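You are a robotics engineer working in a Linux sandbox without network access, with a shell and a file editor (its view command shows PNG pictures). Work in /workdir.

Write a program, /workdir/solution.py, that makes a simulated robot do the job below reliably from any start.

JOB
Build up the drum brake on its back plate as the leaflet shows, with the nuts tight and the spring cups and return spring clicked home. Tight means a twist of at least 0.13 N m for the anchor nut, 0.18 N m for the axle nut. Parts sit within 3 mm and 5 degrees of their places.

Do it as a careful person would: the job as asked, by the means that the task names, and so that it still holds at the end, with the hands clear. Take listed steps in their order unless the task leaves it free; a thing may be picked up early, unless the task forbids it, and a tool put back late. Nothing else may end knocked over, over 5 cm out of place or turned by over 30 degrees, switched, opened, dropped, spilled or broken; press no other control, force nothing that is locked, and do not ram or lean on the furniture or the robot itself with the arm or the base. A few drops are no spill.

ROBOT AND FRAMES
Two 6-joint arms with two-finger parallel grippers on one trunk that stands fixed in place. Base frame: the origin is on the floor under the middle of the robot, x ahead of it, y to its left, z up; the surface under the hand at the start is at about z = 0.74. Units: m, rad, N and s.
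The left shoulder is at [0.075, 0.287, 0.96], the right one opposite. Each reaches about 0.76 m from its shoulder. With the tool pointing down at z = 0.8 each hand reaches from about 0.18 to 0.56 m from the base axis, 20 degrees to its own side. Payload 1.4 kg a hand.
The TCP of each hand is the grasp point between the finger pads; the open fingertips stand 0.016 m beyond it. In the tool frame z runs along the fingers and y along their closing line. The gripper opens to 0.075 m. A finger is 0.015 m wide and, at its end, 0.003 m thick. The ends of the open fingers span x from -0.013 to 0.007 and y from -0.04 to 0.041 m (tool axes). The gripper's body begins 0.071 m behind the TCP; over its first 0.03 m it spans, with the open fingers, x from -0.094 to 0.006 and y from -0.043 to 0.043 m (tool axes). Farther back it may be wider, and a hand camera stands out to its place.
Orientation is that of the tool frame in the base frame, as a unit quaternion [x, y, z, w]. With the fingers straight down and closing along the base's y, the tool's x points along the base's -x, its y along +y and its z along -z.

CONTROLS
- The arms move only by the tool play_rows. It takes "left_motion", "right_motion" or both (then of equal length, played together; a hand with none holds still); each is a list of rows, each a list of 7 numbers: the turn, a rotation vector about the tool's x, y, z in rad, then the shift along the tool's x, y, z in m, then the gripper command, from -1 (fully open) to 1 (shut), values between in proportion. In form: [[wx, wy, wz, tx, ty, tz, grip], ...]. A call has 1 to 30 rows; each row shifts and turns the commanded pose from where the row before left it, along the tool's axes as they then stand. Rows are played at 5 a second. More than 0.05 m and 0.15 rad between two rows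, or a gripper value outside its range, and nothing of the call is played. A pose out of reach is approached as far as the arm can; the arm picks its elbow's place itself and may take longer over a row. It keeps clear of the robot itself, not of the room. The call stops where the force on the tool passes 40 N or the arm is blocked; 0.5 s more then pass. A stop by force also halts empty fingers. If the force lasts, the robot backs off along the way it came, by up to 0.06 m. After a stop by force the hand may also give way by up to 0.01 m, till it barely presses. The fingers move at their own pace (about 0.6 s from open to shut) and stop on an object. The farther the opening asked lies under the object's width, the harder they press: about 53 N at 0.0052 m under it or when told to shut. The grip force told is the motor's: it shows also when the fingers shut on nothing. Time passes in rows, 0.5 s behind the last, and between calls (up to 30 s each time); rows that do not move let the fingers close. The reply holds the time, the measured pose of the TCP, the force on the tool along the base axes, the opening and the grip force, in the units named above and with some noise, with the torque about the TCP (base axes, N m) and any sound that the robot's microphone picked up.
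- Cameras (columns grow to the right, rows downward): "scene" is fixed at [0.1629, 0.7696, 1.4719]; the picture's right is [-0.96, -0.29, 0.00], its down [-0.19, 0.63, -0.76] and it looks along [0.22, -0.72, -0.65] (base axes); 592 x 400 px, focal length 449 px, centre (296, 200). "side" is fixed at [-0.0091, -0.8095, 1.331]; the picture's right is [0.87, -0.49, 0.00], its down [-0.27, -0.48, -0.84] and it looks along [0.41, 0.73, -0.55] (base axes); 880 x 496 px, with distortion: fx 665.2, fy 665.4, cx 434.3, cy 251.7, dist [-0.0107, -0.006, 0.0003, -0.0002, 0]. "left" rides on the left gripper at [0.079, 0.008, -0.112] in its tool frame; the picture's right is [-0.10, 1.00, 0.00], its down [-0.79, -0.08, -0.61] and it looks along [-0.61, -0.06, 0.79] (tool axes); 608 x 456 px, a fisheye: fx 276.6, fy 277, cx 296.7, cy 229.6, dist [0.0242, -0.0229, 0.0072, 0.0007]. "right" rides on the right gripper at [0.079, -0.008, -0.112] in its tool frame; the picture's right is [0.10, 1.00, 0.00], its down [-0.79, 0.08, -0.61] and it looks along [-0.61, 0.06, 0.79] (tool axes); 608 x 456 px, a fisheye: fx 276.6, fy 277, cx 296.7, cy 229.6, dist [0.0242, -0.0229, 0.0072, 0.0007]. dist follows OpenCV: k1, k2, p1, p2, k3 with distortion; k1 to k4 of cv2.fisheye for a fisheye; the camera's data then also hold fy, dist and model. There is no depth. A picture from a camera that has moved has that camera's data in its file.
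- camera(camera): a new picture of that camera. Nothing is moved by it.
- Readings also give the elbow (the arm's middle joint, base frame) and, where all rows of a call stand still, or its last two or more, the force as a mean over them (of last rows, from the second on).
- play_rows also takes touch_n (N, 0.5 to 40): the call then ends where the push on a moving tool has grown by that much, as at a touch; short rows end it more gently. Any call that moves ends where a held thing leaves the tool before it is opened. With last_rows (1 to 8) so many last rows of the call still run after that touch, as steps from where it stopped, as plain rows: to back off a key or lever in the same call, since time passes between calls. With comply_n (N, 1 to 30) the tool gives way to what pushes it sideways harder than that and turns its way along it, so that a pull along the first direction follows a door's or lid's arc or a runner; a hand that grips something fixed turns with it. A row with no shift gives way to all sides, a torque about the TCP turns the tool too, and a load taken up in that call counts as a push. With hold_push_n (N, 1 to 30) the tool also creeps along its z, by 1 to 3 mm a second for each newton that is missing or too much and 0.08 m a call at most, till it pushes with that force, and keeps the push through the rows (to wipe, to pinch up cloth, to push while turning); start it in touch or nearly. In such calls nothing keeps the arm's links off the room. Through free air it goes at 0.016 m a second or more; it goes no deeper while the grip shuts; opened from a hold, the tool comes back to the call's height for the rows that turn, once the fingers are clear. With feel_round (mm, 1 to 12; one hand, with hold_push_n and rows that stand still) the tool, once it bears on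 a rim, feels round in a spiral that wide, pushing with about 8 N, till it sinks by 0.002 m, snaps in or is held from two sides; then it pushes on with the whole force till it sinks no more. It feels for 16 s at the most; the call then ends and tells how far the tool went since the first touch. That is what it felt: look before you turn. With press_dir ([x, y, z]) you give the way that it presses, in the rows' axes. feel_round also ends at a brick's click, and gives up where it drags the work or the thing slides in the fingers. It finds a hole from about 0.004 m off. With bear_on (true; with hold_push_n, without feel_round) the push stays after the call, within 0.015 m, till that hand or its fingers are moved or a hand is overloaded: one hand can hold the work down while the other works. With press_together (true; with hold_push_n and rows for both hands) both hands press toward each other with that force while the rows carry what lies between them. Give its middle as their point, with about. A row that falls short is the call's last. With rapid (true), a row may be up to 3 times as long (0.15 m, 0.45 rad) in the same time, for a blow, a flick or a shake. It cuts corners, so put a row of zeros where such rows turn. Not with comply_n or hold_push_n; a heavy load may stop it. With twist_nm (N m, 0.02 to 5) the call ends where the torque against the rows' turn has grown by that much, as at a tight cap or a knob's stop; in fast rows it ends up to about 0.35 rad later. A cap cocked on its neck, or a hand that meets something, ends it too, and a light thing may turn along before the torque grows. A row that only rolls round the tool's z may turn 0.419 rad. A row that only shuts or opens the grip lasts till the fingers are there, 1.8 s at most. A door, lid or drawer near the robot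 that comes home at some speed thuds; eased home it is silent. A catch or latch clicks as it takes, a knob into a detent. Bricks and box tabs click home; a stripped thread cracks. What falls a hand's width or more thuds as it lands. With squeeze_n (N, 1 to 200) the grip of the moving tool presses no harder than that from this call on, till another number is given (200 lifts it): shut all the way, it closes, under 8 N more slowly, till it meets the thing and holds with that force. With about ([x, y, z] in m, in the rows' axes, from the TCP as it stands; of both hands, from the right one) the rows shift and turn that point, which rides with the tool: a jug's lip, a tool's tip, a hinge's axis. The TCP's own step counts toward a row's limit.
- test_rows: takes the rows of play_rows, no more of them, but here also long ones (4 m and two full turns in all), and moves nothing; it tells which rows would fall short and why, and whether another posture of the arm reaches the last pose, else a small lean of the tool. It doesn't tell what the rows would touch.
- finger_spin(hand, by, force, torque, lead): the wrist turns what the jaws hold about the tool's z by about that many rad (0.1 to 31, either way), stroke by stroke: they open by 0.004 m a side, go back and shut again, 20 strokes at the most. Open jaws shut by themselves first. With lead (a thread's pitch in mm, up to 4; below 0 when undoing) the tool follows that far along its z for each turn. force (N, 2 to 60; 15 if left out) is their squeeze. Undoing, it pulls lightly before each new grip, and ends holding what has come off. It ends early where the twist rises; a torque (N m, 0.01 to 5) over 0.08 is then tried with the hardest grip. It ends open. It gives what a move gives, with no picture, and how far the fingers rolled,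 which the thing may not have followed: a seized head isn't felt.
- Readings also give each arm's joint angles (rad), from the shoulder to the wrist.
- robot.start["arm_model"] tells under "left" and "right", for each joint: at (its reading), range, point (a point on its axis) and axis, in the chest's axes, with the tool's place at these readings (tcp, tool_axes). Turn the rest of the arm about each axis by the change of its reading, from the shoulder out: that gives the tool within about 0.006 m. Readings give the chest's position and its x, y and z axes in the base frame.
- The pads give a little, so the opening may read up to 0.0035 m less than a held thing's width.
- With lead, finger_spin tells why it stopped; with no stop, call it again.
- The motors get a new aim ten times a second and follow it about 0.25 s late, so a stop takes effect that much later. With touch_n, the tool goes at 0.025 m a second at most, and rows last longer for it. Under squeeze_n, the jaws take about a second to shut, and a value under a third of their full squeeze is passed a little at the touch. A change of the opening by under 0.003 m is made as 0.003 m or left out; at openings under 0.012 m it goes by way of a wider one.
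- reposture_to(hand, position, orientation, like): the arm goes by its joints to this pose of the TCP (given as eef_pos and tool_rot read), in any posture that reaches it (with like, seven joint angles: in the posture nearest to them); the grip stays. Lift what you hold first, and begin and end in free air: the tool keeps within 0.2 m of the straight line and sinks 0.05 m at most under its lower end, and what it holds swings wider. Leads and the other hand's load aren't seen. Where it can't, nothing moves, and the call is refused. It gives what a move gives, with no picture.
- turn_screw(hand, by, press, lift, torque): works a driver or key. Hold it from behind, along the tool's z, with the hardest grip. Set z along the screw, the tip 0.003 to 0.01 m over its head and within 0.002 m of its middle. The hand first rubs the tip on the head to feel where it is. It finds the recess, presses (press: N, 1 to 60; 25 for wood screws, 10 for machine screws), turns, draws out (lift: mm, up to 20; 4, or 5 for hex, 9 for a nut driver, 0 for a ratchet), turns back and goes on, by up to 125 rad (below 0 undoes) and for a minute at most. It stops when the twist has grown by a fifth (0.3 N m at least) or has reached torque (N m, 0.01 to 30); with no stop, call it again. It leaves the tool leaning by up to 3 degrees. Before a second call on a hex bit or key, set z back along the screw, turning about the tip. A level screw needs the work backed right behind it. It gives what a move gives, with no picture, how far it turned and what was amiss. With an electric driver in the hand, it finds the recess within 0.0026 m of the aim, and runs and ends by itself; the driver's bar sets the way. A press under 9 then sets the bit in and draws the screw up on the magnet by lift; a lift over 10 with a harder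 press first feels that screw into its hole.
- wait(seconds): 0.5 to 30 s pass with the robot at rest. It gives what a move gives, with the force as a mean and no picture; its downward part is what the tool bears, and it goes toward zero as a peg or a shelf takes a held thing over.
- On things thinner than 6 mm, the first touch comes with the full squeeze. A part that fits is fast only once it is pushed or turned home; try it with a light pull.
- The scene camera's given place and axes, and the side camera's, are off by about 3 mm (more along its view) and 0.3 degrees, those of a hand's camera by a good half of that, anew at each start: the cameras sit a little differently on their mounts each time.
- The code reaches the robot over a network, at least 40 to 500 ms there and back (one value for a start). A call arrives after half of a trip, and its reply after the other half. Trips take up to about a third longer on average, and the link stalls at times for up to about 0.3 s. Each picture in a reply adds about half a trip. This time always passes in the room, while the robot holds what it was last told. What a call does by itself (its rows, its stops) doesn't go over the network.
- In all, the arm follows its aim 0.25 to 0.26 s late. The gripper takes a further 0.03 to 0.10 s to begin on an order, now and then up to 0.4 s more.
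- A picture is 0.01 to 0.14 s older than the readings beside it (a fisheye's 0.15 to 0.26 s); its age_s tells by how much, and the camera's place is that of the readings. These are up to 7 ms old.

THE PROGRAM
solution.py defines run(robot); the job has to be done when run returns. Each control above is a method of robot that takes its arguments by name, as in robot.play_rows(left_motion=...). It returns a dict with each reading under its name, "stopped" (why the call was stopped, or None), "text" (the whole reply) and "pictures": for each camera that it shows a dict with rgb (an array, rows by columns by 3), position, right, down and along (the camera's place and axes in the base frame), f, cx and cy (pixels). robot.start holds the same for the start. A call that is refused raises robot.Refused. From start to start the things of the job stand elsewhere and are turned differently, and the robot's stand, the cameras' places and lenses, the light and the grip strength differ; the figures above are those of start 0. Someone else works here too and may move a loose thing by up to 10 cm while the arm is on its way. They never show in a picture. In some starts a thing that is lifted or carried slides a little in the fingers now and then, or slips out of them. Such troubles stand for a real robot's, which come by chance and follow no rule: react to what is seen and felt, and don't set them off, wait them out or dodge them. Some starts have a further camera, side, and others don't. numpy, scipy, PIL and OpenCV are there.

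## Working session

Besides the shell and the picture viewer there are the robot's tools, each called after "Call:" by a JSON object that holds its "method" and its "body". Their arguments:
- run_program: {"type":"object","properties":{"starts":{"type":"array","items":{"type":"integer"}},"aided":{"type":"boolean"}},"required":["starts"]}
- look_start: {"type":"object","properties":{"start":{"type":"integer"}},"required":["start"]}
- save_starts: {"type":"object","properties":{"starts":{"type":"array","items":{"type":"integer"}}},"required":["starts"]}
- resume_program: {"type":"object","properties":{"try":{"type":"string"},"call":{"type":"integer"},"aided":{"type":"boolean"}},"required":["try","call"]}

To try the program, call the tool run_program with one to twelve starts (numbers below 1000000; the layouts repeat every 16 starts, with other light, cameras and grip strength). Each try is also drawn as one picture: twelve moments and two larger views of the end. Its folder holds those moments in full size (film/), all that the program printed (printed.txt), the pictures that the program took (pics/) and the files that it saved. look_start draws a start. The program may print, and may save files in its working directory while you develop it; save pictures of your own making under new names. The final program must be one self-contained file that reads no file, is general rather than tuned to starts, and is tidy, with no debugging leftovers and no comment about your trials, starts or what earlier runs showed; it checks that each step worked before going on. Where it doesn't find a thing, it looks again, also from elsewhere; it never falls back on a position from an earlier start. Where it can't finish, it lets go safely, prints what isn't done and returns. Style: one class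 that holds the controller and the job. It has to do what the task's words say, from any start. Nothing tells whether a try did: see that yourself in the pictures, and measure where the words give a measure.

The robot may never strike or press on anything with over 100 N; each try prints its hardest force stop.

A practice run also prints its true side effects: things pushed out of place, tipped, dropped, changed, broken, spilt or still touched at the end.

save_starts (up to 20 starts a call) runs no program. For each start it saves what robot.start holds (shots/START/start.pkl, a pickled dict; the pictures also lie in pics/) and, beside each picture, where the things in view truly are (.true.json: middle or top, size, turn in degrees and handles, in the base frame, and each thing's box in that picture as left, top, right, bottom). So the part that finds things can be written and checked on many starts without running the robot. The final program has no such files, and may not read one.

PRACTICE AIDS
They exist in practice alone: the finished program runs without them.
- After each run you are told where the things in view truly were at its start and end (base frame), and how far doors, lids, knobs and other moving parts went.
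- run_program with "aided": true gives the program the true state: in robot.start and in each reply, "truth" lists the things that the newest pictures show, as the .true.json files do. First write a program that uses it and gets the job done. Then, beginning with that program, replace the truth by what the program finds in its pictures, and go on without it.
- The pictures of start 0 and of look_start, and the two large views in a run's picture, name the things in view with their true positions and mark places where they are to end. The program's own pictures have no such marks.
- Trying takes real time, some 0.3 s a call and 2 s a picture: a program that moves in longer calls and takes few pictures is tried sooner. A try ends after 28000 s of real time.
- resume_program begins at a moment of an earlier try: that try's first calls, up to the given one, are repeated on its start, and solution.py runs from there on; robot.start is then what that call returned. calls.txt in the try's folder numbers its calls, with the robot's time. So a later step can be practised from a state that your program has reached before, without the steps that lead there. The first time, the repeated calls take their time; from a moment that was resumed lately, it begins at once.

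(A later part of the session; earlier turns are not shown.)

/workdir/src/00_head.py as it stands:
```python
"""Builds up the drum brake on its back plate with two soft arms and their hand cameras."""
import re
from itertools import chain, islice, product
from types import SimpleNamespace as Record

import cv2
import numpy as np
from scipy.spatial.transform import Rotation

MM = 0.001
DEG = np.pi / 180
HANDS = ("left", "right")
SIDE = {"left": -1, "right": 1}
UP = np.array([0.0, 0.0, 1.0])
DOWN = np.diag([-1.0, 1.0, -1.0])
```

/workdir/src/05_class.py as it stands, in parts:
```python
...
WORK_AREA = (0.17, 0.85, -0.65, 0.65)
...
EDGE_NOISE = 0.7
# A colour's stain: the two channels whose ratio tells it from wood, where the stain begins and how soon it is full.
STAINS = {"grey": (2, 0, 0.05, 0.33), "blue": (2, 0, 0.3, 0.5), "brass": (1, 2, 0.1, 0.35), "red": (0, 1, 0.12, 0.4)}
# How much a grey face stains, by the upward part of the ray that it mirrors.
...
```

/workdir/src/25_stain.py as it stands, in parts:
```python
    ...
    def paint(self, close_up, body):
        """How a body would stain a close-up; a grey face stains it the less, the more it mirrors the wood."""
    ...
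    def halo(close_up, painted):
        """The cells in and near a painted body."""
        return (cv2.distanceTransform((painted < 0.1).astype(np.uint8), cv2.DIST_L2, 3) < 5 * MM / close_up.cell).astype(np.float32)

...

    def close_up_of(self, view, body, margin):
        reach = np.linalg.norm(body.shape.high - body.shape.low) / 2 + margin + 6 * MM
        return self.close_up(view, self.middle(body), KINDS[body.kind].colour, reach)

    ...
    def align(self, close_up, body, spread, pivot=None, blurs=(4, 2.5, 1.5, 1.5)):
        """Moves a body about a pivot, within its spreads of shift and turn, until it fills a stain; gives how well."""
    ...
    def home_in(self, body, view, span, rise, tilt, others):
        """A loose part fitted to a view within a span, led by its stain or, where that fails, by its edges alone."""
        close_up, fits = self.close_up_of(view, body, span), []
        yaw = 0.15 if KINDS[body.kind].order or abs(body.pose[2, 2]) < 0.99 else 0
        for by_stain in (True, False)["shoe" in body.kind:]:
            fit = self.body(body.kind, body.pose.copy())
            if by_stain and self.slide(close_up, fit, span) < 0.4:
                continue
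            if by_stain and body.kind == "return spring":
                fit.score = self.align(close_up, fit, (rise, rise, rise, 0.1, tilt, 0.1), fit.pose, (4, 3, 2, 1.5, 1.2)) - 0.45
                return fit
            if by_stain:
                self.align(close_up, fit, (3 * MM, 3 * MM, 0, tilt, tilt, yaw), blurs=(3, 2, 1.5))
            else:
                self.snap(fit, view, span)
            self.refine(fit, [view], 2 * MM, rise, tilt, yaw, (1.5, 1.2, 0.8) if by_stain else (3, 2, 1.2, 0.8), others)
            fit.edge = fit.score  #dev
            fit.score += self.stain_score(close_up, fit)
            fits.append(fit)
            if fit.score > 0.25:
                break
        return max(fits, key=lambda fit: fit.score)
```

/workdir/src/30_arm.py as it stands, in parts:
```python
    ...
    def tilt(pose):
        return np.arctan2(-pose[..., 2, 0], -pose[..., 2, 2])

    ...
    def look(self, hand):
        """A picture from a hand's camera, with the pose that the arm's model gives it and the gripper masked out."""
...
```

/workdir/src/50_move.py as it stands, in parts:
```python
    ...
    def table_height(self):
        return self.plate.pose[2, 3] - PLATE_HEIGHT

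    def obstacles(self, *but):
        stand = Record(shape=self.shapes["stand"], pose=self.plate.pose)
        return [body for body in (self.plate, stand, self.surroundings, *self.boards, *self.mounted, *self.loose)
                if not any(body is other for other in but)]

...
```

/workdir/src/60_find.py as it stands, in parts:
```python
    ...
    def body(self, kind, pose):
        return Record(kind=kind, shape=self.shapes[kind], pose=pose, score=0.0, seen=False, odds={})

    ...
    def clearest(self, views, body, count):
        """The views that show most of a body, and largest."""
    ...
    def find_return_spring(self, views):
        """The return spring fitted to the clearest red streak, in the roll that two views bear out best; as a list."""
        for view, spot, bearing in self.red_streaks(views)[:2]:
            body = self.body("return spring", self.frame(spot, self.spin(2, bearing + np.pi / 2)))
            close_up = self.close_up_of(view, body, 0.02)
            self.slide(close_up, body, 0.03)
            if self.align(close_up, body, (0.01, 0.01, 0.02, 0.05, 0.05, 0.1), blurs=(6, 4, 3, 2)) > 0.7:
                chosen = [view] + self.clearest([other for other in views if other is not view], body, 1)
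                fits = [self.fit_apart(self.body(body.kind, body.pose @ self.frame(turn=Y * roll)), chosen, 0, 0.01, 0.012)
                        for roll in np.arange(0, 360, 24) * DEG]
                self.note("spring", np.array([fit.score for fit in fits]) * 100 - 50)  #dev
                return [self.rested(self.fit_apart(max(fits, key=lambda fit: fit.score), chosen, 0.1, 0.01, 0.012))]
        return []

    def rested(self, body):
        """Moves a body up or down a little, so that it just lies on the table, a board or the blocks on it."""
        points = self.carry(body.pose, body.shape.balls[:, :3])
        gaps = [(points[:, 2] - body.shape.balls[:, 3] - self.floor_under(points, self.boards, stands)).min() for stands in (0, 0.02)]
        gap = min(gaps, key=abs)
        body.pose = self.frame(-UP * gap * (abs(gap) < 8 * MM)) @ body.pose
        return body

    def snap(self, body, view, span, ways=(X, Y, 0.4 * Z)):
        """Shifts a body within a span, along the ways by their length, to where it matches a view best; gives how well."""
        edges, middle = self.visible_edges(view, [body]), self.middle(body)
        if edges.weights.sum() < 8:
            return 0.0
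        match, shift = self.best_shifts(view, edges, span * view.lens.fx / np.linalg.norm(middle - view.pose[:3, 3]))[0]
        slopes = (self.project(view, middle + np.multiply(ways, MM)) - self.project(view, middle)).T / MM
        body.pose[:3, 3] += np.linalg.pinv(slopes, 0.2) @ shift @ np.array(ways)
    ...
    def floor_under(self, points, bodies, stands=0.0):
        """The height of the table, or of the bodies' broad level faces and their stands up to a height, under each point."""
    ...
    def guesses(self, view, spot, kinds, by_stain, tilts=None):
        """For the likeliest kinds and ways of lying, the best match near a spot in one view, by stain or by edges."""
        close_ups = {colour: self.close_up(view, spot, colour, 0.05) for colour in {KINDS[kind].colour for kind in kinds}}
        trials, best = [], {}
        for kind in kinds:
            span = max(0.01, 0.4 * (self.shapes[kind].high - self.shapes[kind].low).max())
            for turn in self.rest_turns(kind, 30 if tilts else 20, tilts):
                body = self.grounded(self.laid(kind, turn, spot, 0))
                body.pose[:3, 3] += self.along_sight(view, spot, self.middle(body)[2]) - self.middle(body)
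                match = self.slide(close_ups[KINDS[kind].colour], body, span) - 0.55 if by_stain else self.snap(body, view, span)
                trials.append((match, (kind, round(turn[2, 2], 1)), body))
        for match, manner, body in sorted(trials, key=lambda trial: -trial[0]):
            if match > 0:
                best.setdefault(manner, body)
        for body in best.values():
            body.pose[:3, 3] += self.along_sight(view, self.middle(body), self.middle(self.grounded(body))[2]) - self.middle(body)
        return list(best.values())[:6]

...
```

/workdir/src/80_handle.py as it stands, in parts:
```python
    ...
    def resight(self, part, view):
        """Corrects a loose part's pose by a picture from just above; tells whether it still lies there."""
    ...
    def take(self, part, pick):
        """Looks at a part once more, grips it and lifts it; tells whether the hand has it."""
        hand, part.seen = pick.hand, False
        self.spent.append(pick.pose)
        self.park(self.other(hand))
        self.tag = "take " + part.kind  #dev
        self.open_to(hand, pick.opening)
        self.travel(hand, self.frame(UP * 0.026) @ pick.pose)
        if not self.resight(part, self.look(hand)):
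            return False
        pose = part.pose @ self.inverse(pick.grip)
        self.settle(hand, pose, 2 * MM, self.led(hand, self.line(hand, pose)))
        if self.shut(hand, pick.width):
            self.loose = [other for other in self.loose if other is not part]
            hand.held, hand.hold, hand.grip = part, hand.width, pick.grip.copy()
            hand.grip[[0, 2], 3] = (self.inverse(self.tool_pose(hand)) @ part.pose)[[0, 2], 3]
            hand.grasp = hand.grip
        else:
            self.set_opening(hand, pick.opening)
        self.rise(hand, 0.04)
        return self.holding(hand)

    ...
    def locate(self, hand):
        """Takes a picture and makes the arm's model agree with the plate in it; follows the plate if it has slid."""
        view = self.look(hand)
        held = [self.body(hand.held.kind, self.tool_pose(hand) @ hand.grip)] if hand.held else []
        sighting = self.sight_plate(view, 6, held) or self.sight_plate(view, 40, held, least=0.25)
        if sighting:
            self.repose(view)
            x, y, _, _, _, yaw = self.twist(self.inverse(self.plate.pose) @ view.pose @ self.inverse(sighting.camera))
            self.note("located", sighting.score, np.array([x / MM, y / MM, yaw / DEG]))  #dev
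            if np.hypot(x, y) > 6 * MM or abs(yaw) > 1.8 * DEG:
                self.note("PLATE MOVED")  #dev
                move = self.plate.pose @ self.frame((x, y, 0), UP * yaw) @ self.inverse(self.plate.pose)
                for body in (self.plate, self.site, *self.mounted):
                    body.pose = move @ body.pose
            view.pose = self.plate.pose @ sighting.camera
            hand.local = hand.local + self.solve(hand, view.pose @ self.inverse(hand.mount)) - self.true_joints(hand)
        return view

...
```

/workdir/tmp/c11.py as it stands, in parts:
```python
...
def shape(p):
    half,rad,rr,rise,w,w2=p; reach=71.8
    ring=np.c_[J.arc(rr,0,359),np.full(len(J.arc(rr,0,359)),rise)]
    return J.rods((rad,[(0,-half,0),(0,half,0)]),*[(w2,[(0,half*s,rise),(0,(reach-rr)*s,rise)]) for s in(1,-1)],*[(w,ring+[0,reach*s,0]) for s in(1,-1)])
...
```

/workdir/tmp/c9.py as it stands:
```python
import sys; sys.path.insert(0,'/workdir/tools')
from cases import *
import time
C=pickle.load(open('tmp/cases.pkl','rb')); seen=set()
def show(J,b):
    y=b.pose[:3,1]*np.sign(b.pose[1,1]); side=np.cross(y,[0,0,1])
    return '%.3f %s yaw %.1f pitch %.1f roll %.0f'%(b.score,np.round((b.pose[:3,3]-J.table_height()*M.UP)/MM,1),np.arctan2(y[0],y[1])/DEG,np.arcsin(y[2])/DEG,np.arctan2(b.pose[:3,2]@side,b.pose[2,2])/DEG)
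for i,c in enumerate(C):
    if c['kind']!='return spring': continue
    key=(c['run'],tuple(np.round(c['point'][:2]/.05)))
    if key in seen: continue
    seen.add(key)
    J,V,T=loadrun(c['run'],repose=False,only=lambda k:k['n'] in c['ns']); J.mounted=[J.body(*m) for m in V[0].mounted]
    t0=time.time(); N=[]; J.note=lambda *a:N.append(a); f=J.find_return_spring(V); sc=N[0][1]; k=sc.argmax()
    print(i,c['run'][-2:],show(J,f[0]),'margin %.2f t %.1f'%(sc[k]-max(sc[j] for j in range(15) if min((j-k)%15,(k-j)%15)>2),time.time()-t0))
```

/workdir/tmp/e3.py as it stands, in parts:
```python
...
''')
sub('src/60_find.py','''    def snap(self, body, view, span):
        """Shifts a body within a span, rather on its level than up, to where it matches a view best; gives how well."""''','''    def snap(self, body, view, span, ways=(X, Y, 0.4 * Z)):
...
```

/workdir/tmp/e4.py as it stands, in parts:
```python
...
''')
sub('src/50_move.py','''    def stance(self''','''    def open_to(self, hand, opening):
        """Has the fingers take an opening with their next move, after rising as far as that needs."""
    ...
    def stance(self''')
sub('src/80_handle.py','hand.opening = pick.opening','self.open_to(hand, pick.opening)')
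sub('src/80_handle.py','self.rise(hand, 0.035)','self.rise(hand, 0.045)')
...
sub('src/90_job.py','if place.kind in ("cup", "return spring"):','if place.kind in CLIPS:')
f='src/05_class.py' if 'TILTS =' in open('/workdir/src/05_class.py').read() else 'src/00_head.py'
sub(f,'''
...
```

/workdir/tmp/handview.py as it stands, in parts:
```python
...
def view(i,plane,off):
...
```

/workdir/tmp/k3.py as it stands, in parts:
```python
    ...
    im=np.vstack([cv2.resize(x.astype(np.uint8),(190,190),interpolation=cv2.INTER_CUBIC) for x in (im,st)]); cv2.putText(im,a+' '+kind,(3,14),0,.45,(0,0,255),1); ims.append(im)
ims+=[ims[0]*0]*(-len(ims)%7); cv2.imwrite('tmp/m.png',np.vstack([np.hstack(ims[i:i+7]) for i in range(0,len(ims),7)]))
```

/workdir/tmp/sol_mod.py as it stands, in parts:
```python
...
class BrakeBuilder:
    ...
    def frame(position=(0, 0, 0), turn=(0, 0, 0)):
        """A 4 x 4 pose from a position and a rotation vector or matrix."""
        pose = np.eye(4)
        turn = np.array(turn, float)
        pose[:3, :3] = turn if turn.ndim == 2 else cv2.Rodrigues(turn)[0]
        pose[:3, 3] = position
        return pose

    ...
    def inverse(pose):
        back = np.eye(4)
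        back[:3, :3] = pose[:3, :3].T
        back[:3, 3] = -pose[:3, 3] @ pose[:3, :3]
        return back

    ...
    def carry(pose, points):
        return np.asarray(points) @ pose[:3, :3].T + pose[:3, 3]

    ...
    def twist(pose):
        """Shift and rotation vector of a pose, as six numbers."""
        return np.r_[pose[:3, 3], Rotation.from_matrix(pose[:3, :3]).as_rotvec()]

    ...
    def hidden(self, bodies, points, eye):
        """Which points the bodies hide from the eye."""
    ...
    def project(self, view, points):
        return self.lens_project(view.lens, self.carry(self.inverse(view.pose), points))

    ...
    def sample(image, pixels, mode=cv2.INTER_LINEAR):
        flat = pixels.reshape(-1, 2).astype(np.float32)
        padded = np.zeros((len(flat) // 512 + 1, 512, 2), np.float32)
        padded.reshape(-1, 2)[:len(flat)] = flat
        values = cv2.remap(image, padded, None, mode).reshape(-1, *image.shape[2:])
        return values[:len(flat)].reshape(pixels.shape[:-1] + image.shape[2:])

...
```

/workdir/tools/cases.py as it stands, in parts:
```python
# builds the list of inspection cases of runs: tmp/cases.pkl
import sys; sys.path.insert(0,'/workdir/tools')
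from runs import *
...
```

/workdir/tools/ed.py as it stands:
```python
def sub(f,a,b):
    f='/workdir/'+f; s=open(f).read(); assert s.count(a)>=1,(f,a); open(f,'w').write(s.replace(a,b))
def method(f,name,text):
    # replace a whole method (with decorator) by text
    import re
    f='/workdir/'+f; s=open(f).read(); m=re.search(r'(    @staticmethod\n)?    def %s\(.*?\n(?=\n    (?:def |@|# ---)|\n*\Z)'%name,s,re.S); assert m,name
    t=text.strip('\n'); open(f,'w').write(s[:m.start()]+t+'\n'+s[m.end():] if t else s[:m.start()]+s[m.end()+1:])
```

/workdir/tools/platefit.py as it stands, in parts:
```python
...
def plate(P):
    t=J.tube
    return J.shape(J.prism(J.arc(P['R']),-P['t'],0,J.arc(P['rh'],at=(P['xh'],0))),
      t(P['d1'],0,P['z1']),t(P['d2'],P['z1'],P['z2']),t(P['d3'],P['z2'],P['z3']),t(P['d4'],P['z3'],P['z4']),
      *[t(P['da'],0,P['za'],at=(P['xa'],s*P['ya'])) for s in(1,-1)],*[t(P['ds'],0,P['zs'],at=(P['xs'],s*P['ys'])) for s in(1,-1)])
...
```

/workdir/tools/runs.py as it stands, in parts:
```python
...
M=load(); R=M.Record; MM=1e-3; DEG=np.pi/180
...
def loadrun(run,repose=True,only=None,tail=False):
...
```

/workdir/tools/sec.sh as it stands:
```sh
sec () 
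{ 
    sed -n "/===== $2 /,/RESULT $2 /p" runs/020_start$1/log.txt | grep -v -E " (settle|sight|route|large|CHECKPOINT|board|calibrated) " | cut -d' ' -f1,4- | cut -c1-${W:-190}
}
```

```bash
cd /workdir && . tools/sec.sh; for s in 66 69 67; do echo "--- $s"; W=150 sec $s 15 | grep -v -E "located|TRUE" | head -64; done
```

```text
--- 66
808 ===== 15 return spring
858 stock hub [0.2985 -0.3595 0.7824] 0.734 {'hub': 0.6}
858 stock camshaft [0.304 -0.4304 0.7944] 9.82 {'camshaft': 0.23}
858 stock return spring [0.2711 0.3494 0.7524] 55.3 {'return spring': 0.18}
858 stock camshaft [0.412 -0.3639 0.765] 86.1 {'camshaft': 0.3}
858 stock camshaft [0.2438 -0.3952 0.7672] 179 {'camshaft': 0.11}
858 stock axle nut [0.5657 -0.2252 0.7607] 1.38 {'axle nut': 0.69}
858 stock camshaft [0.2477 -0.3009 0.7674] 0.3 {'camshaft': 0.13}
858 stock washer [0.3375 -0.246 0.764] 1.14 {'washer': 0.33}
858 stock camshaft [0.2907 0.3838 0.7512] 85.6 {'camshaft': 0.15}
863 inspected return spring [0.2697 0.3527 0.7482] 59.2 0.25 
863 plan return spring ('left', 0.83, -5) True
866 resight return spring 0.314 [-0.7621 0.1699 0.1261]
869 shut left 12.8 11.8 53.9
874 held return spring [0.16 0.11 0.07 0.07 0.06 0.01] [0.29 -0.66 -1.50 0.15 0.23 -0.36]
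883 inspected return spring [0.3159 0.2568 0.7711] 3.21 0.319 
883 plan return spring ('right', 0.07, 30) False
890 resight return spring 0.221 [1.35 -5.97 -1.29]
894 shut right 12.8 12.5 54.1
896 held return spring [0.39 0.34 0.13 0.15 -0.01 -0.05] [0.77 -0.07 -0.73 -0.17 -0.21 -0.04]
899 held return spring [0.38 0.31 0.29 0.12 -0.04 -0.04] [-0.17 -0.02 0.64 -0.05 -0.67 -0.01]
899 offset [0.83 3.96 8.49]
901 held return spring [0.38 0.33 0.29 0.13 -0.01 -0.01] [-0.20 -0.01 0.59 -0.12 -0.35 0.03]
901 offset [-0.63 1.64 8.08]
903 touched [4.12 0.10 1.35] [-1.00 -0.00 -0.00]
904 swept [1.39 -2.11 -3.86]
905 press 7 True [1.20 -2.07 3.23] [1.10 0.80 6.40]
906 press 11 True [0.78 -2.48 1.17] [1.50 -0.20 10.70]
907 press 15 True [0.31 -3.70 -0.03] [0.20 0.80 15.00]
908 HEARD snap
908 press 19 True [-0.18 -3.70 -2.18] [0.80 0.10 17.50]
909 PUT True
912 check return spring [0.3287 0.3168 0.072] [-1.25 -0.37 0.87] [-0.2777 -0.1872 -0.3307]
912 RESULT 15 return spring True 280
--- 69
1015 ===== 15 return spring
1020 inspected return spring [0.3642 0.3184 0.7589] 31 0.255 
1020 plan return spring ('left', 0.03, 5) True
1022 resight return spring 0.159 [-4.77 4.52 -0.77]
1025 shut left 12.8 11.9 60.2
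1028 held return spring [0.30 0.27 0.16 0.15 0.10 0.09] [-0.79 0.75 0.29 0.34 -0.18 1.34]
1037 inspected return spring [0.37 0.2035 0.7661] 2.96 0.346 
1037 plan return spring ('left', 0.35, 50) False
1039 resight return spring 0.24 [-2.12 1.94 0.62]
1042 shut left 12.8 12.4 59.8
1044 held return spring [0.20 0.00 -0.04 -0.05 -0.07 -0.03] [0.01 0.28 0.45 0.39 -0.51 0.11]
1047 held return spring [0.07 -0.04 -0.09 -0.03 -0.13 -0.03] [0.54 -0.23 0.16 -0.30 0.14 -0.24]
1047 offset [-1.04 0.08 11.79]
1050 held return spring [0.07 0.04 -0.05 -0.04 -0.11 -0.04] [0.74 -0.23 0.12 -0.35 0.09 -0.29]
1050 offset [-0.39 -1.26 8.07]
1052 touched [-4.27 1.12 0.63] [1.00 0.00 0.00]
1053 swept [0.41 -0.30 -2.50]
1054 press 7 True [-0.55 -0.81 4.36] [0.90 0.40 6.80]
1055 press 11 True [-1.70 0.89 0.49] [-1.30 -0.20 9.00]
1056 press 15 True [-2.63 0.61 -1.14] [-1.20 0.90 14.10]
1057 stopped stopped in row 7 (left hand): the arm was blocked; the commanded pose is now the measured one
1057 press 19 False [-1.06 -0.72 1.83] [-2.00 0.20 4.10]
1059 held return spring [0.04 0.04 -0.07 0.09 -0.09 -0.11] [-0.42 -0.01 -0.27 -0.05 -0.01 0.06]
1064 touched [-5.14 1.55 2.62] [1.00 0.00 0.00]
1065 swept [-1.66 -0.86 -6.28]
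1066 press 7 True [-2.13 -1.28 2.18] [4.30 -2.00 9.20]
1067 press 11 True [-4.08 -0.84 -0.10] [0.30 -0.10 12.10]
1068 stopped stopped in row 7 (left hand): the arm was blocked; the commanded pose is now the measured one
1068 press 15 False [-1.90 -0.74 2.14] [-1.30 1.90 2.50]
1070 held return spring [0.11 0.00 -0.06 -0.04 -0.07 -0.06] [-0.84 0.31 -0.04 0.42 -0.61 0.28]
1075 pecked [0.74 0.55 -5.74]
1076 press 7 True [-0.60 -0.46 1.89] [1.30 -1.70 7.90]
1077 press 11 True [-1.48 1.18 -0.26] [-2.60 0.40 10.60]
1078 press 15 True [-2.61 1.53 -1.28] [2.10 -0.90 17.50]
1079 HEARD snap
1079 stopped stopped in row 7 (left hand): the arm was blocked; the commanded pose is now the measured one
1079 press 19 False [-0.93 -1.31 0.48] [-1.40 1.10 3.50]
1079 PUT True
1082 check return spring [0.0983 0.1098 0.0914] [-0.57 -0.73 3.69] [-0.7277 -0.0605 0.8467]
1084 PLATE MOVED
1086 check return spring [0.2214 0.1689 -0.0036] [-0.6078 0.0216 0.7291] [-0.04 0.53 1.38]
1086 RESULT 15 return spring True 215
--- 67
903 ===== 15 return spring
908 inspected return spring [0.2828 0.3385 0.7562] 171 0.269 
908 plan return spring ('left', 0.16, 20) True
911 resight return spring 0.159 [1.64 -0.73 -0.48]
914 shut left 12.8 0 46.1
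965 stock hub [0.3333 -0.4116 0.7794] 0.254 {'hub': 0.59}
965 stock return spring [0.2789 0.3386 0.7508] 14.7 {'return spring': 0.31}
965 stock camshaft [0.3578 0.3727 0.7532] 90.3 {'camshaft': 0.17}
965 stock washer [0.3379 -0.2864 0.7631] 0.421 {'camshaft': 0.06, 'washer': 0.49}
965 stock axle nut [0.506 -0.3258 0.7593] 0.691 {'axle nut': 0.77}
965 stock washer [0.2321 -0.3295 0.738] 0.117 {'camshaft': -0.01, 'washer': 0.15}
970 inspected return spring [0.2782 0.3415 0.7585] 169 0.299 
970 plan return spring ('left', 0.25, -5) True
974 resight return spring 0.0928 [5.09 8.53 -1.17]
979 inspected return spring [0.2803 0.3398 0.7485] 17.5 0.332 
979 plan return spring ('left', 0.45, -5) True
982 resight return spring 0.186 [-0.9627 0.5657 0.4487]
988 shut left 12.8 11.8 59.8
992 held return spring [0.26 0.23 0.22 0.24 0.15 0.18] [-1.39 -0.13 0.39 0.06 2.04 0.33]
1046 stock hub [0.3331 -0.4116 0.7793] 0.0877 {'hub': 0.57}
1046 stock return spring [0.3154 0.2058 0.7678] 3.13 {'return spring': 0.19}
1046 stock camshaft [0.3572 0.3724 0.7537] 88.9 {'camshaft': 0.16}
1046 stock camshaft [0.2239 -0.3209 0.7494] 86 {'camshaft': 0.17}
1046 stock axle nut [0.5061 -0.3258 0.7593] 0.56 {'axle nut': 0.77}
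1046 stock washer [0.3379 -0.2865 0.7631] 1.39 {'camshaft': 0.09, 'washer': 0.49}
1096 stock hub [0.3331 -0.4118 0.7797] 0.153 {'hub': 0.54}
1096 stock return spring [0.3151 0.1985 0.7661] 146 {'return spring': 0.27}
1096 stock camshaft [0.3548 0.3741 0.7582] 85 {'camshaft': 0.24}
1096 stock axle nut [0.5062 -0.3254 0.7596] 1.33 {'axle nut': 0.48}
1096 stock washer [0.3385 -0.2878 0.7616] 0.765 {'camshaft': -0.04, 'washer': 0.4}
1096 stock camshaft [0.2836 -0.4543 0.7804] 0.563 {'camshaft': 0.1}
1096 stock camshaft [0.629 0.4962 0.7673] 0.472 {'camshaft': 0.13}
1101 RESULT 15 return spring False 502
```

```bash
cd /workdir && for s in 64 65 66 67 68 69 70 71 72 77; do grep -E "plan (cup|return)|press|HEARD|blocked|=====" runs/020_start$s/log.txt | awk -v s=$s '/=====/{k=$5} /plan/{t=$(NF-1)} /blocked/{b="BLK" $8} /HEARD/{h=h $5} /press/{ if ($5>=11) printf "%s:%s tilt %s F%s %s %s z=%s fz=%s\n", s,k,t,$5,b,h,$9,$12; b="";h=""}' ; done | awk '$4!="F11" || /BLK|snap|pop/' | column -c 200 | head -70; grep -h -o "stopped in row.*" runs/020_start*/log.txt | sed 's/[0-9.]\+/N/g' | sort | uniq -c
```

```text
     23 stopped in row N (left hand): the arm was blocked; the commanded pose is now the measured one
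      4 stopped in row N (left hand): the force on the tool passed its limit at N N (the readings are from after the stop); the commanded pose is now the measured one
      6 stopped in row N (left hand): the held thing left the tool; the commanded pose is now the measured one
      1 stopped in row N (left hand): the torque grew by the amount asked; the commanded pose is now the measured one
     24 stopped in row N (right hand): the arm was blocked; the commanded pose is now the measured one
     20 stopped in row N (right hand): the force on the tool passed its limit at N N (the readings are from after the stop); the commanded pose is now the measured one
      2 stopped in row N (right hand): the held thing left the tool; the commanded pose is now the measured one
     31 stopped in row N (right hand): the torque grew by the amount asked; the commanded pose is now the measured onebash: column: command not found
```

```bash
cd /workdir && python - <<'E'
import re
for s in (64,65,66,67,68,69,70,71,72,77):
    k=t=None; cur=''
    for l in open('runs/020_start%d/log.txt'%s):
        w=l.split()
        if '=====' in l: k=w[4]
        if ' plan ' in l: t=re.search(r"\(.*\)|None",l).group(0)
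        if k not in('13','14','15'):
            if 'blocked' in l: print('   ',s,k,w[0],'blocked row',w[7])
            continue
        if 'blocked' in l: cur+=' BLK'+w[7]
        if 'HEARD' in l: cur+=' '+w[4]
        if ' press ' in l:
            if w[4]=='7' and cur: print(s,k,t,cur); cur=''
            n=re.findall(r'-?[\d.]+',l); cur+=' F%s(z%.1f,%.0f)'%(w[4],float(n[-4]),float(n[-1]))
        if 'RESULT' in l and cur: print(s,k,t,cur); cur=''
E
```

```text
64 13 ('left', 0.5, 10)  F7(z1.5,7) F11(z0.7,11) snap F15(z-0.4,14)
65 13 ('left', 0.49, 10)  F7(z4.8,6) F11(z4.2,9)
65 13 ('left', 0.49, 10)  F7(z2.4,6) F11(z1.7,12) snap F15(z0.0,12)
65 14 ('right', 0.49, 10)  F7(z0.1,4) F11(z-1.4,8) F15(z-2.0,12) snap F19(z-3.8,15)
65 15 ('right', 0.8, 55)  F7(z7.1,8) F11(z5.6,12) F15(z4.0,16) F19(z-4.3,17) F23(z-7.8,20) BLK7 F27(z-0.0,6)
65 15 ('right', 0.8, 55)  F7(z1.7,6) F11(z-1.3,10) F15(z-2.5,15) F19(z-5.0,17) BLK7 F23(z-0.6,4)
65 15 ('right', 0.8, 55)  F7(z1.8,8) F11(z-0.3,10) snap F15(z-2.8,15)
66 13 ('right', 0.51, 20)  F7(z0.3,5) F11(z-0.4,11) F15(z-1.9,13) snap F19(z-3.7,17)
66 14 ('right', 0.54, 25)  F7(z0.9,6) F11(z0.4,10) F15(z-0.5,14) snap F19(z-2.5,18)
66 15 ('right', 0.07, 30)  F7(z3.2,6) F11(z1.2,11) F15(z-0.0,15) snap F19(z-2.2,18)
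67 13 ('left', 0.51, 20)  F7(z-1.4,5) F11(z-2.4,9) F15(z-3.8,13) snap F19(z-5.9,15)
67 14 ('right', 0.5, 10)  F7(z-0.6,5) F11(z-1.6,8) F15(z-2.2,12) snap F19(z-3.4,16)
68 13 ('left', 0.7, 48)  F7(z-0.2,6) BLK7 F11(z1.1,4)
68 13 ('left', 0.7, 48)  F7(z0.3,6) BLK7 F11(z1.5,4)
68 13 ('left', 0.7, 48)  F7(z-0.1,6) BLK7 F11(z0.7,5)
68 13 ('left', 0.7, 48)  F7(z0.4,6) BLK7 F11(z1.6,5)
68 13 ('left', 0.59, 35)  F7(z0.5,6) BLK7 F11(z1.7,4)
68 13 ('left', 0.59, 35)  F7(z-2.3,6) F11(z-4.6,9) snap BLK7 F15(z-2.9,4)
68 14 ('right', 1.01, 52)  F7(z-0.2,6) BLK7 F11(z0.8,1)
68 14 ('right', 1.01, 52)  F7(z0.9,7) BLK7 F11(z1.6,2)
68 14 ('right', 1.01, 52)  F7(z0.6,7) BLK7 F11(z1.6,2)
68 14 ('right', 1.01, 52)  F7(z-0.2,7) BLK7 F11(z0.6,1)
68 14 ('right', 1.01, 52)  F7(z0.3,6) BLK7 F11(z1.5,2)
68 14 ('right', 1.01, 52)  F7(z0.1,7) BLK7 F11(z1.4,2)
68 14 ('right', 0.52, 25)  F7(z0.3,5) BLK7 F11(z1.1,2)
68 14 ('right', 0.52, 25)  F7(z-0.8,6) F11(z-2.1,9) snap F15(z-4.7,13)
68 15 ('right', 1.14, 40)  F7(z0.9,7) F11(z-1.7,12) BLK7 F15(z0.8,4)
68 15 ('right', 1.14, 40)  F7(z0.1,7) F11(z-2.6,10) BLK7 F15(z0.0,3)
68 15 ('right', 1.14, 40)  F7(z2.8,5) F11(z0.2,11) BLK7 F15(z2.6,5)
68 15 ('right', 1.14, 40)  F7(z3.2,7) F11(z-0.0,11) BLK7 F15(z2.7,5)
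68 15 ('right', 1.14, 40)  F7(z3.1,7) F11(z-0.5,11) BLK7 F15(z2.9,5)
68 15 ('right', 1.14, 40)  F7(z2.2,6) F11(z-0.4,11) BLK7 F15(z2.5,5)
69 13 ('left', 0.49, 15)  F7(z0.7,7) F11(z-0.1,11) snap F15(z-2.0,17)
69 15 ('left', 0.35, 50)  F7(z4.4,7) F11(z0.5,9) F15(z-1.1,14) BLK7 F19(z1.8,4)
69 15 ('left', 0.35, 50)  F7(z2.2,9) F11(z-0.1,12) BLK7 F15(z2.1,2)
69 15 ('left', 0.35, 50)  F7(z1.9,8) F11(z-0.3,11) F15(z-1.3,18) snap BLK7 F19(z0.5,4)
70 13 ('right', 0.49, 15)  F7(z-0.7,4) F11(z-1.4,10) F15(z-2.3,13) snap F19(z-4.1,16)
71 13 ('left', 0.51, 20)  F7(z-0.1,5) F11(z-1.1,10) F15(z-2.1,12) snap F19(z-3.8,16)
71 14 ('right', 0.74, 15)  F7(z1.2,5) F11(z0.6,10) F15(z-0.3,14) snap F19(z-2.4,17)
    72 5 271 blocked row 10
    72 7 411 blocked row 28
    72 8 537 blocked row 10
    72 10 699 blocked row 12
72 13 ('left', 0.49, 15)  BLK6
72 13 ('left', 0.49, 15)  F7(z-0.3,6) F11(z-1.6,13) snap F15(z-3.5,14)
72 14 ('right', 0.49, 10)  F7(z0.1,4) F11(z-1.6,9) F15(z-3.3,11) snap F19(z-5.7,14)
72 15 ('left', 0.33, 40)  BLK16
72 15 ('left', 0.33, 40)  F7(z2.0,7) F11(z-0.8,10) BLK7 F15(z2.2,4)
72 15 ('left', 0.33, 40)  F7(z4.2,9) F11(z1.6,13) BLK7 F15(z5.5,4)
72 15 ('left', 0.33, 40)  F7(z5.2,8) F11(z2.8,11) BLK7 F15(z6.2,5)
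72 15 ('left', 0.33, 40)  F7(z4.7,10) F11(z2.8,14) BLK7 F15(z5.6,4)
72 15 ('left', 0.33, 40)  F7(z3.0,8) F11(z0.4,11) F15(z-2.5,15) BLK7 F19(z1.4,4)
72 15 ('right', 0.54, 0)  F7(z4.9,7) F11(z2.6,10) F15(z0.7,16) BLK7 F19(z4.6,4)
72 15 ('right', 0.54, 0)  F7(z2.2,6) F11(z-0.5,9) F15(z-3.2,12) snap F19(z-7.0,17)
77 13 ('left', 0.52, 25)  snap
77 15 ('right', 0.75, 40)  F7(z3.4,6) F11(z2.1,12) BLK7 F15(z3.5,4)
77 15 ('right', 0.75, 40)  F7(z4.0,7) F11(z2.3,12) BLK7 F15(z4.0,3)
77 15 ('right', 0.75, 40)  F7(z3.1,6) F11(z1.2,9) F15(z-0.8,15) BLK7 F19(z2.0,4)
```

```bash
cd /workdir && export OMP_NUM_THREADS=1 OPENBLAS_NUM_THREADS=1
python - <<'E'
import sys; sys.path.insert(0,'tools')
from ed import *
method('src/25_stain.py','close_up','''
    def close_up(self, view, spot, colour, reach, others):
        """A straightened piece of a view round a spot: how far each cell is stained with a colour, and which cells are free.

        No cell is free that other things cover; for grey, none that has anything but wood behind it."""
        eye, cell = view.pose[:3, 3], max(0.6 * MM, reach / 110)
        half, ahead = int(reach / cell), (spot - eye) / np.linalg.norm(spot - eye)
        right = np.cross(view.pose[:3, 1], ahead) / np.linalg.norm(np.cross(view.pose[:3, 1], ahead))
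        pose, focus = self.frame(eye, np.c_[right, np.cross(ahead, right), ahead]), np.linalg.norm(spot - eye) / cell
        rays = np.stack(np.meshgrid(*[np.arange(-half, half + 1.0)] * 2, focus), -1)[:, :, 0] @ pose[:3, :3].T
        pixels, few = self.project(view, eye + rays), rays[::4, ::4]
        ends = eye + few * ((self.table_height() - eye[2]) / np.minimum(few[..., 2:], -0.05 * focus) if colour == "grey" else 0.9 * cell)
        covered = self.hidden([body for body in others if "board" not in body.kind], ends.reshape(-1, 3), eye).reshape(ends.shape[:2])
        covered = (covered | (ends[..., 0] < WORK_AREA[0]) & (colour == "grey")).astype(np.uint8)
        free = self.sample(view.free, pixels, cv2.INTER_NEAREST) & 1 - cv2.resize(cv2.dilate(covered, np.ones((2, 2))), rays.shape[:2])
        more, less, floor, full, halo = STAINS[colour]
        logs = np.log(cv2.GaussianBlur(self.sample(view.rgb, pixels).astype(np.float32), (0, 0), 0.8) + 5)
        tint = logs[..., more] - logs[..., less]
        wood = np.percentile(tint[free > 0], 30 if colour == "grey" else 70) if free.any() else 0
        return Record(pose=pose, focus=focus, half=half, cell=cell, colour=colour, halo=halo * MM / cell, free=free.astype(np.float32),
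                      stain=np.clip((tint - wood - floor) / full, 0, 1).astype(np.float32) * free)
''')
sub('src/25_stain.py','< 5 * MM / close_up.cell)','< close_up.halo)')
sub('src/05_class.py','''# A colour's stain: the two channels whose ratio tells it from wood, where the stain begins and how soon it is full.
STAINS = {"grey": (2, 0, 0.05, 0.33), "blue": (2, 0, 0.3, 0.5), "brass": (1, 2, 0.1, 0.35), "red": (0, 1, 0.12, 0.4)}''','XX') if 0 else None
s=open('src/05_class.py').read(); h=open('src/00_head.py').read()
f='src/05_class.py' if 'STAINS' in s else 'src/00_head.py'
sub(f,'''# A colour's stain: the two channels whose ratio tells it from wood, where the stain begins and how soon it is full.
STAINS = {"grey": (2, 0, 0.05, 0.33), "blue": (2, 0, 0.3, 0.5), "brass": (1, 2, 0.1, 0.35), "red": (0, 1, 0.12, 0.4)}''',
'''# A colour's stain: the two channels whose ratio tells it from wood, where the stain begins, how soon it is full,
# and within how many mm of a part it counts as that part's.
STAINS = {"grey": (2, 0, 0.05, 0.33, 5), "blue": (2, 0, 0.3, 0.5, 5), "brass": (1, 2, 0.1, 0.35, 5), "red": (0, 1, 0.12, 0.4, 20)}''')
sub('src/25_stain.py','''    def close_up_of(self, view, body, margin):''','''    def close_up_of(self, view, body, margin, others):''')
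sub('src/25_stain.py','KINDS[body.kind].colour, reach)','KINDS[body.kind].colour, reach, others)')
sub('src/25_stain.py','self.close_up_of(view, body, span), []','self.close_up_of(view, body, span, others), []')
sub('src/60_find.py','self.close_up_of(view, body, 0.02)','self.close_up_of(view, body, 0.02, self.obstacles())')
sub('src/60_find.py','self.close_up(view, spot, colour, 0.05) for','self.close_up(view, spot, colour, 0.05, self.obstacles()) for')
sub('src/50_move.py','stand = Record(shape=self.shapes["stand"], pose=self.plate.pose)','stand = self.body("stand", self.plate.pose)')
method('src/60_find.py','rested','''
    def rested(self, body):
        """Pitches and lowers the return spring a little, so that it lies on the table, a board or the blocks on it."""
        points, middle, options = self.carry(body.pose, body.shape.balls[:, :3]), self.middle(body), []
        along = body.pose[:3, 1] * [1, 1, 0] / np.linalg.norm(body.pose[:2, 1])
        pitches = np.arange(-12, 12.1, 0.5) * DEG
        for stands in (0, 0.02):
            gaps = points[:, 2] - body.shape.balls[:, 3] - self.floor_under(points, self.boards, stands)
            drops = (gaps + np.outer(pitches, (points - middle) @ along)).min(1)
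            options.append((abs(drops.max()) + 0.03 * abs(pitches[drops.argmax()]), drops.max(), pitches[drops.argmax()]))
        change, drop, pitch = min(options)
        if change < 0.01:
            body.pose = self.frame(middle - UP * drop, np.cross(along, UP) * pitch) @ self.frame(-middle) @ body.pose
        return body
''')
sub('src/80_handle.py','''        hand, part.seen = pick.hand, False
''','''        hand, part.seen = pick.hand, False
        again = any(np.linalg.norm((pose - pick.pose)[:3, 3]) < 0.015 for pose in self.spent)
''')
sub('src/80_handle.py','''        if not self.resight(part, self.look(hand)):
            return False''','''        view = self.look(hand)
        if not self.resight(part, view) and not again and self.clearest([view], part, 1):
            return False''')
E
python tmp/c9.py
```

```text
45 64 0.518 [232.  109.2   6.4] yaw -12.0 pitch -0.0 roll -0 margin 3.55 t 1.2
68 65 0.504 [343.  288.8  18.8] yaw 59.2 pitch 0.6 roll 98 margin 2.83 t 1.2
69 65 0.520 [323.9 255.1  25.3] yaw -1.5 pitch 0.0 roll -3 margin 3.22 t 1.2
73 65 0.522 [324.6 251.4  25.4] yaw -0.5 pitch 0.1 roll -4 margin 3.71 t 1.2
105 66 0.532 [269.2 354.6   6.4] yaw -2.5 pitch -0.1 roll -70 margin 2.48 t 1.2
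107 66 0.527 [316.2 255.3  25.3] yaw 0.6 pitch 0.1 roll -1 margin 3.08 t 1.2
142 67 0.522 [285.  340.3   6.5] yaw 13.2 pitch 0.2 roll -26 margin 2.85 t 1.2
146 67 0.521 [316.5 203.7  25.2] yaw -1.0 pitch -0.0 roll -2 margin 3.92 t 1.2
194 68 0.519 [467.7 202.5  25.5] yaw -0.4 pitch 0.2 roll -1 margin 3.48 t 1.2
196 68 0.520 [467.6 204.1  25.3] yaw 0.1 pitch -0.0 roll -3 margin 3.30 t 1.2
197 68 0.528 [ 455.  -129.2    6.5] yaw 15.9 pitch -0.2 roll 25 margin 3.92 t 1.2
198 68 0.525 [ 454.6 -129.6    6.5] yaw 14.8 pitch 0.1 roll 25 margin 4.10 t 1.2
235 69 0.523 [363.1 319.2  18.4] yaw -43.3 pitch 0.0 roll -26 margin 4.66 t 1.2
236 69 0.528 [369.7 203.   25.3] yaw -2.5 pitch -0.1 roll -1 margin 3.84 t 1.3
269 70 0.518 [268.  216.8   6.5] yaw 14.1 pitch 0.2 roll -76 margin 3.25 t 1.2
270 70 0.514 [267.  216.4   6.4] yaw 14.6 pitch -0.1 roll -74 margin 1.94 t 1.2
302 71 0.527 [366.7 204.2  25.2] yaw -0.2 pitch -0.1 roll -1 margin 2.77 t 1.2
344 72 0.520 [366.4 203.7  25.2] yaw 0.1 pitch -0.1 roll -1 margin 3.91 t 1.2
347 72 0.535 [ 359.3 -119.     6.4] yaw -14.3 pitch 0.1 roll 26 margin 2.38 t 1.2
418 77 0.521 [418.2 255.8  25.5] yaw -0.1 pitch -0.1 roll -3 margin 3.33 t 1.1
419 77 0.519 [417.4 255.9  25.4] yaw 0.3 pitch 0.2 roll -2 margin 2.38 t 1.2
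420 77 0.523 [404.7 -84.6   6.4] yaw 0.0 pitch 0.1 roll 25 margin 2.19 t 1.2
421 77 0.508 [ 466.7 -347.2   18.4] yaw 1.3 pitch -0.1 roll -25 margin 4.32 t 1.2
```

```bash
cd /workdir && export OMP_NUM_THREADS=1 OPENBLAS_NUM_THREADS=1
cat > tmp/k4.py <<'E'
import sys; sys.path.insert(0,'/workdir/tools')
from cases import *
ims=[]
for s in sys.argv[1:]:
    run='runs/020_start'+s
    J,V,T=loadrun(run,repose=False,only=lambda k:k['held']=='return spring'); last=None; cnt=0
    for v in V:
        J.mounted=[J.body(*m) for m in v.mounted]; tool=v.pose@J.inverse(v.hand.mount)
        new=last is None or v.n-last>12 or v.tag!=tag; last=v.n; tag=v.tag; cnt=0 if new else cnt+1
        if new: grasp=v.grasp
        if cnt>2: continue
        b=J.body('return spring',tool@grasp); cu=J.close_up_of(v,b,.01,[])
        pivot=J.frame(J.carry(tool,M.PAD),b.pose[:3,:3])
        m=J.align(cu,b,(.7*MM,4*MM,2*MM,.04,.08,.02),pivot,(6,4,3,2,1.5,1.2))
        d=J.twist(J.inverse(tool@grasp)@b.pose); o=J.twist(J.inverse(grasp)@v.grip)
        print(s,v.n,v.tag[:5],'tilt %.0f'%(J.tilt(tool)/DEG),'%.2f'%m,np.round(d[:3]/MM,1),np.round(d[3:]/DEG,1),'  old',np.round(o[:3]/MM,1),np.round(o[3:]/DEG,1))
        if cnt==1 or cnt==0 and 'set' in tag:
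            rays=np.stack(np.meshgrid(*[np.arange(-cu.half,cu.half+1.)]*2,cu.focus),-1)[:,:,0]@cu.pose[:3,:3].T
            im=J.sample(v.rgb,J.project(v,v.pose[:3,3]+rays))[:,:,::-1]; im=(255*(im/255.)**.75).astype(np.uint8)
            st=np.dstack([cu.stain,J.paint(cu,b),1-cu.free*.999])*[255,160,120]
            im=np.hstack([cv2.resize(x[:150,80:140].astype(np.uint8),None,fx=2,fy=2,interpolation=cv2.INTER_CUBIC) for x in (im,st)]); cv2.putText(im,'%s %d'%(s,v.n),(3,14),0,.45,(0,0,255),1); ims.append(im)
ims=ims[:15]; ims+=[ims[0]*0]*(-len(ims)%5); cv2.imwrite('tmp/m.png',np.vstack([np.hstack(ims[i:i+5]) for i in range(0,len(ims),5)]))
E
python tmp/k4.py 65 66 67 68 69 72 77
```

```text
65 879 set d tilt -0 0.93 [1.3 0.3 2.5] [ 0.8 -9.6  0.3]   old [0. 0. 0.] [0. 0. 0.]
65 909 set d tilt 6 0.92 [-1.3 -1.3  3.6] [-0.  -3.4  3.1]   old [0. 0. 0.] [0. 0. 0.]
65 943 mount tilt 40 0.66 [-0.9  1.8  3.4] [2.8 6.  0.7]   old [0. 0. 0.] [0. 0. 0.]
65 968 mount tilt 55 0.91 [-0.   4.6  0. ] [ 1.3 -2.2 -0.4]   old [0. 0. 0.] [0. 0. 0.]
65 971 mount tilt 46 0.89 [-0.3  5.4  0.4] [ 0.9 -2.9  0.1]   old [-0.2  0.8 -0.3] [0.1 0.1 0. ]
65 973 mount tilt 47 0.90 [-0.3  5.2  0.3] [ 0.9 -2.5  0.1]   old [-0.7 -0.4 -4.2] [ 0.8  0.2 -0.4]
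65 992 mount tilt 47 0.90 [0.5 3.1 2.6] [ 1.4 -1.8 -0.3]   old [ 0.   1.1 -0.3] [ 0.9  0.1 -0.4]
65 1004 mount tilt 47 0.91 [0.7 3.  2.5] [ 0.6 -1.8 -0.1]   old [ 0.   1.1 -0.3] [ 0.9  0.1 -0.4]
66 874 set d tilt -7 0.98 [-0.1 -0.2 -0. ] [-0.   5.3  0.5]   old [0. 0. 0.] [0. 0. 0.]
66 896 mount tilt 29 0.93 [0.4 0.8 0.7] [ 0.4 -1.2  0.3]   old [0. 0. 0.] [0. 0. 0.]
66 899 mount tilt 31 0.94 [0.7 0.6 0.9] [ 0.2 -2.2  0.6]   old [-0.   1.   0.3] [-0.2 -0.1  0.1]
66 901 mount tilt 31 0.94 [0.8 0.3 0.8] [ 0.4 -2.6  0.7]   old [ 0.  -0.5 -0.3] [-0.7 -0.   0. ]
67 992 set d tilt -8 0.97 [ 0.5 -1.9 -0.9] [0.9 1.9 0.2]   old [0. 0. 0.] [0. 0. 0.]
68 1532 mount tilt 39 0.91 [0.3 2.1 1.6] [-0.1 -1.8  0. ]   old [0. 0. 0.] [0. 0. 0.]
68 1536 mount tilt 40 0.93 [0.9 1.4 1.3] [-0.1  0.2  0.8]   old [-0.5  0.8 -1.8] [ 0.7 -0.1 -0.2]
68 1539 mount tilt 39 0.92 [0.7 1.2 0.8] [0.1 0.3 0.7]   old [0. 0. 0.] [-0.1 -0.1 -0.1]
68 1614 set d tilt 40 0.92 [0.6 2.1 2.1] [-1.4 -1.2  0.2]   old [0.7 0.7 0.6] [-1.4  0.   0.5]
69 1028 set d tilt 10 0.91 [0.5 2.4 1.8] [ 2.9 -3.7 -0.1]   old [0. 0. 0.] [0. 0. 0.]
69 1044 mount tilt 50 0.73 [-0.2  2.8 -0.9] [ 0.1 -3.5 -0.6]   old [0. 0. 0.] [0. 0. 0.]
69 1047 mount tilt 50 0.83 [-0.2  1.9 -0.2] [ 0.4 -3.5 -0.6]   old [-0.2  0.3 -0.2] [ 0.5 -0.2 -0.3]
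69 1050 mount tilt 50 0.79 [-0.1  1.3 -0.1] [ 0.2 -3.2 -0.6]   old [-0.2  0.3 -0.2] [ 0.5 -0.2 -0.3]
72 1092 mount tilt 40 0.74 [-0.7  0.   2.7] [ 0.7 -1.4  0.7]   old [0. 0. 0.] [0. 0. 0.]
72 1095 mount tilt 39 0.73 [-0.4  1.5  6.9] [3.5 0.5 0.4]   old [-0.3 -0.  -1.4] [-0.  -0.2 -0.5]
72 1099 mount tilt 41 0.76 [-0.5  4.5  6.3] [ 3.3 -1.5  1.2]   old [-0.5  0.2 -3.2] [-1.2 -0.1 -0.2]
72 1179 set d tilt 40 0.77 [0.5 3.4 5.3] [ 4.3 -5.3 -0.7]   old [-0.1  0.5  0.2] [ 0.6 -0.1 -0.8]
72 1198 mount tilt 0 0.97 [ 0.4 -0.6  1.2] [ 0.5 -3.9  0.3]   old [0. 0. 0.] [0. 0. 0.]
72 1201 mount tilt 4 0.98 [ 0.4 -0.5  2.5] [ 1.3 -3.  -0.2]   old [ 0.1 -0.1  0.8] [ 1.5  0.  -0.5]
72 1205 mount tilt 5 0.97 [ 0.5 -0.5  3. ] [ 2.  -1.8 -0.5]   old [ 0.2 -0.4  1.4] [ 2.2 -0.3 -0.5]
77 1547 set d tilt -4 0.90 [-0.4 -0.1  1.9] [ 4.7 -6.   0.4]   old [0. 0. 0.] [0. 0. 0.]
77 1567 mount tilt 51 0.83 [-0.4  3.7 -0.5] [ 0.6 -3.7  0.2]   old [0. 0. 0.] [0. 0. 0.]
77 1573 mount tilt 49 0.87 [-0.5  2.7  0.1] [-0.1 -3.5  0.2]   old [0. 0. 0.] [0. 0. 0.]
77 1575 mount tilt 50 0.82 [-0.2  3.5  0. ] [ 0.3 -4.3  0.2]   old [0. 0. 0.] [0. 0. 0.]
77 1629 set d tilt 40 0.92 [-0.4  4.3  0.1] [-0.8 -4.7  0.7]   old [0. 0. 0.] [0. 0. 0.]
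77 1647 mount tilt -15 0.95 [-0.   2.6 -0.2] [ 1.  -2.7 -0.6]   old [0. 0. 0.] [0. 0. 0.]
77 1650 set d tilt -19 0.95 [0.5 1.6 1.1] [-1.8 -3.  -0.2]   old [ 0.1  0.9 -0. ] [-0.5 -0.2 -0.8]
77 1671 mount tilt 40 0.84 [-0.7  3.3  3. ] [1.4 3.8 0.3]   old [0. 0. 0.] [0. 0. 0.]
77 1676 mount tilt 41 0.92 [-0.9  1.4  2. ] [-0.  -0.1  1.1]   old [-0.8  0.1  1.1] [0.3 0.1 0.5]
77 1678 mount tilt 41 0.92 [-1.1  2.6  2.4] [0.6 1.5 1. ]   old [-0.7  0.4  1.9] [0.8 0.1 0.6]
77 1743 set d tilt 40 0.92 [0.1 0.8 2.7] [ 0.7  1.2 -0. ]   old [ 0.1 -0.1 -0.3] [-0.1 -0.1  0. ]
```

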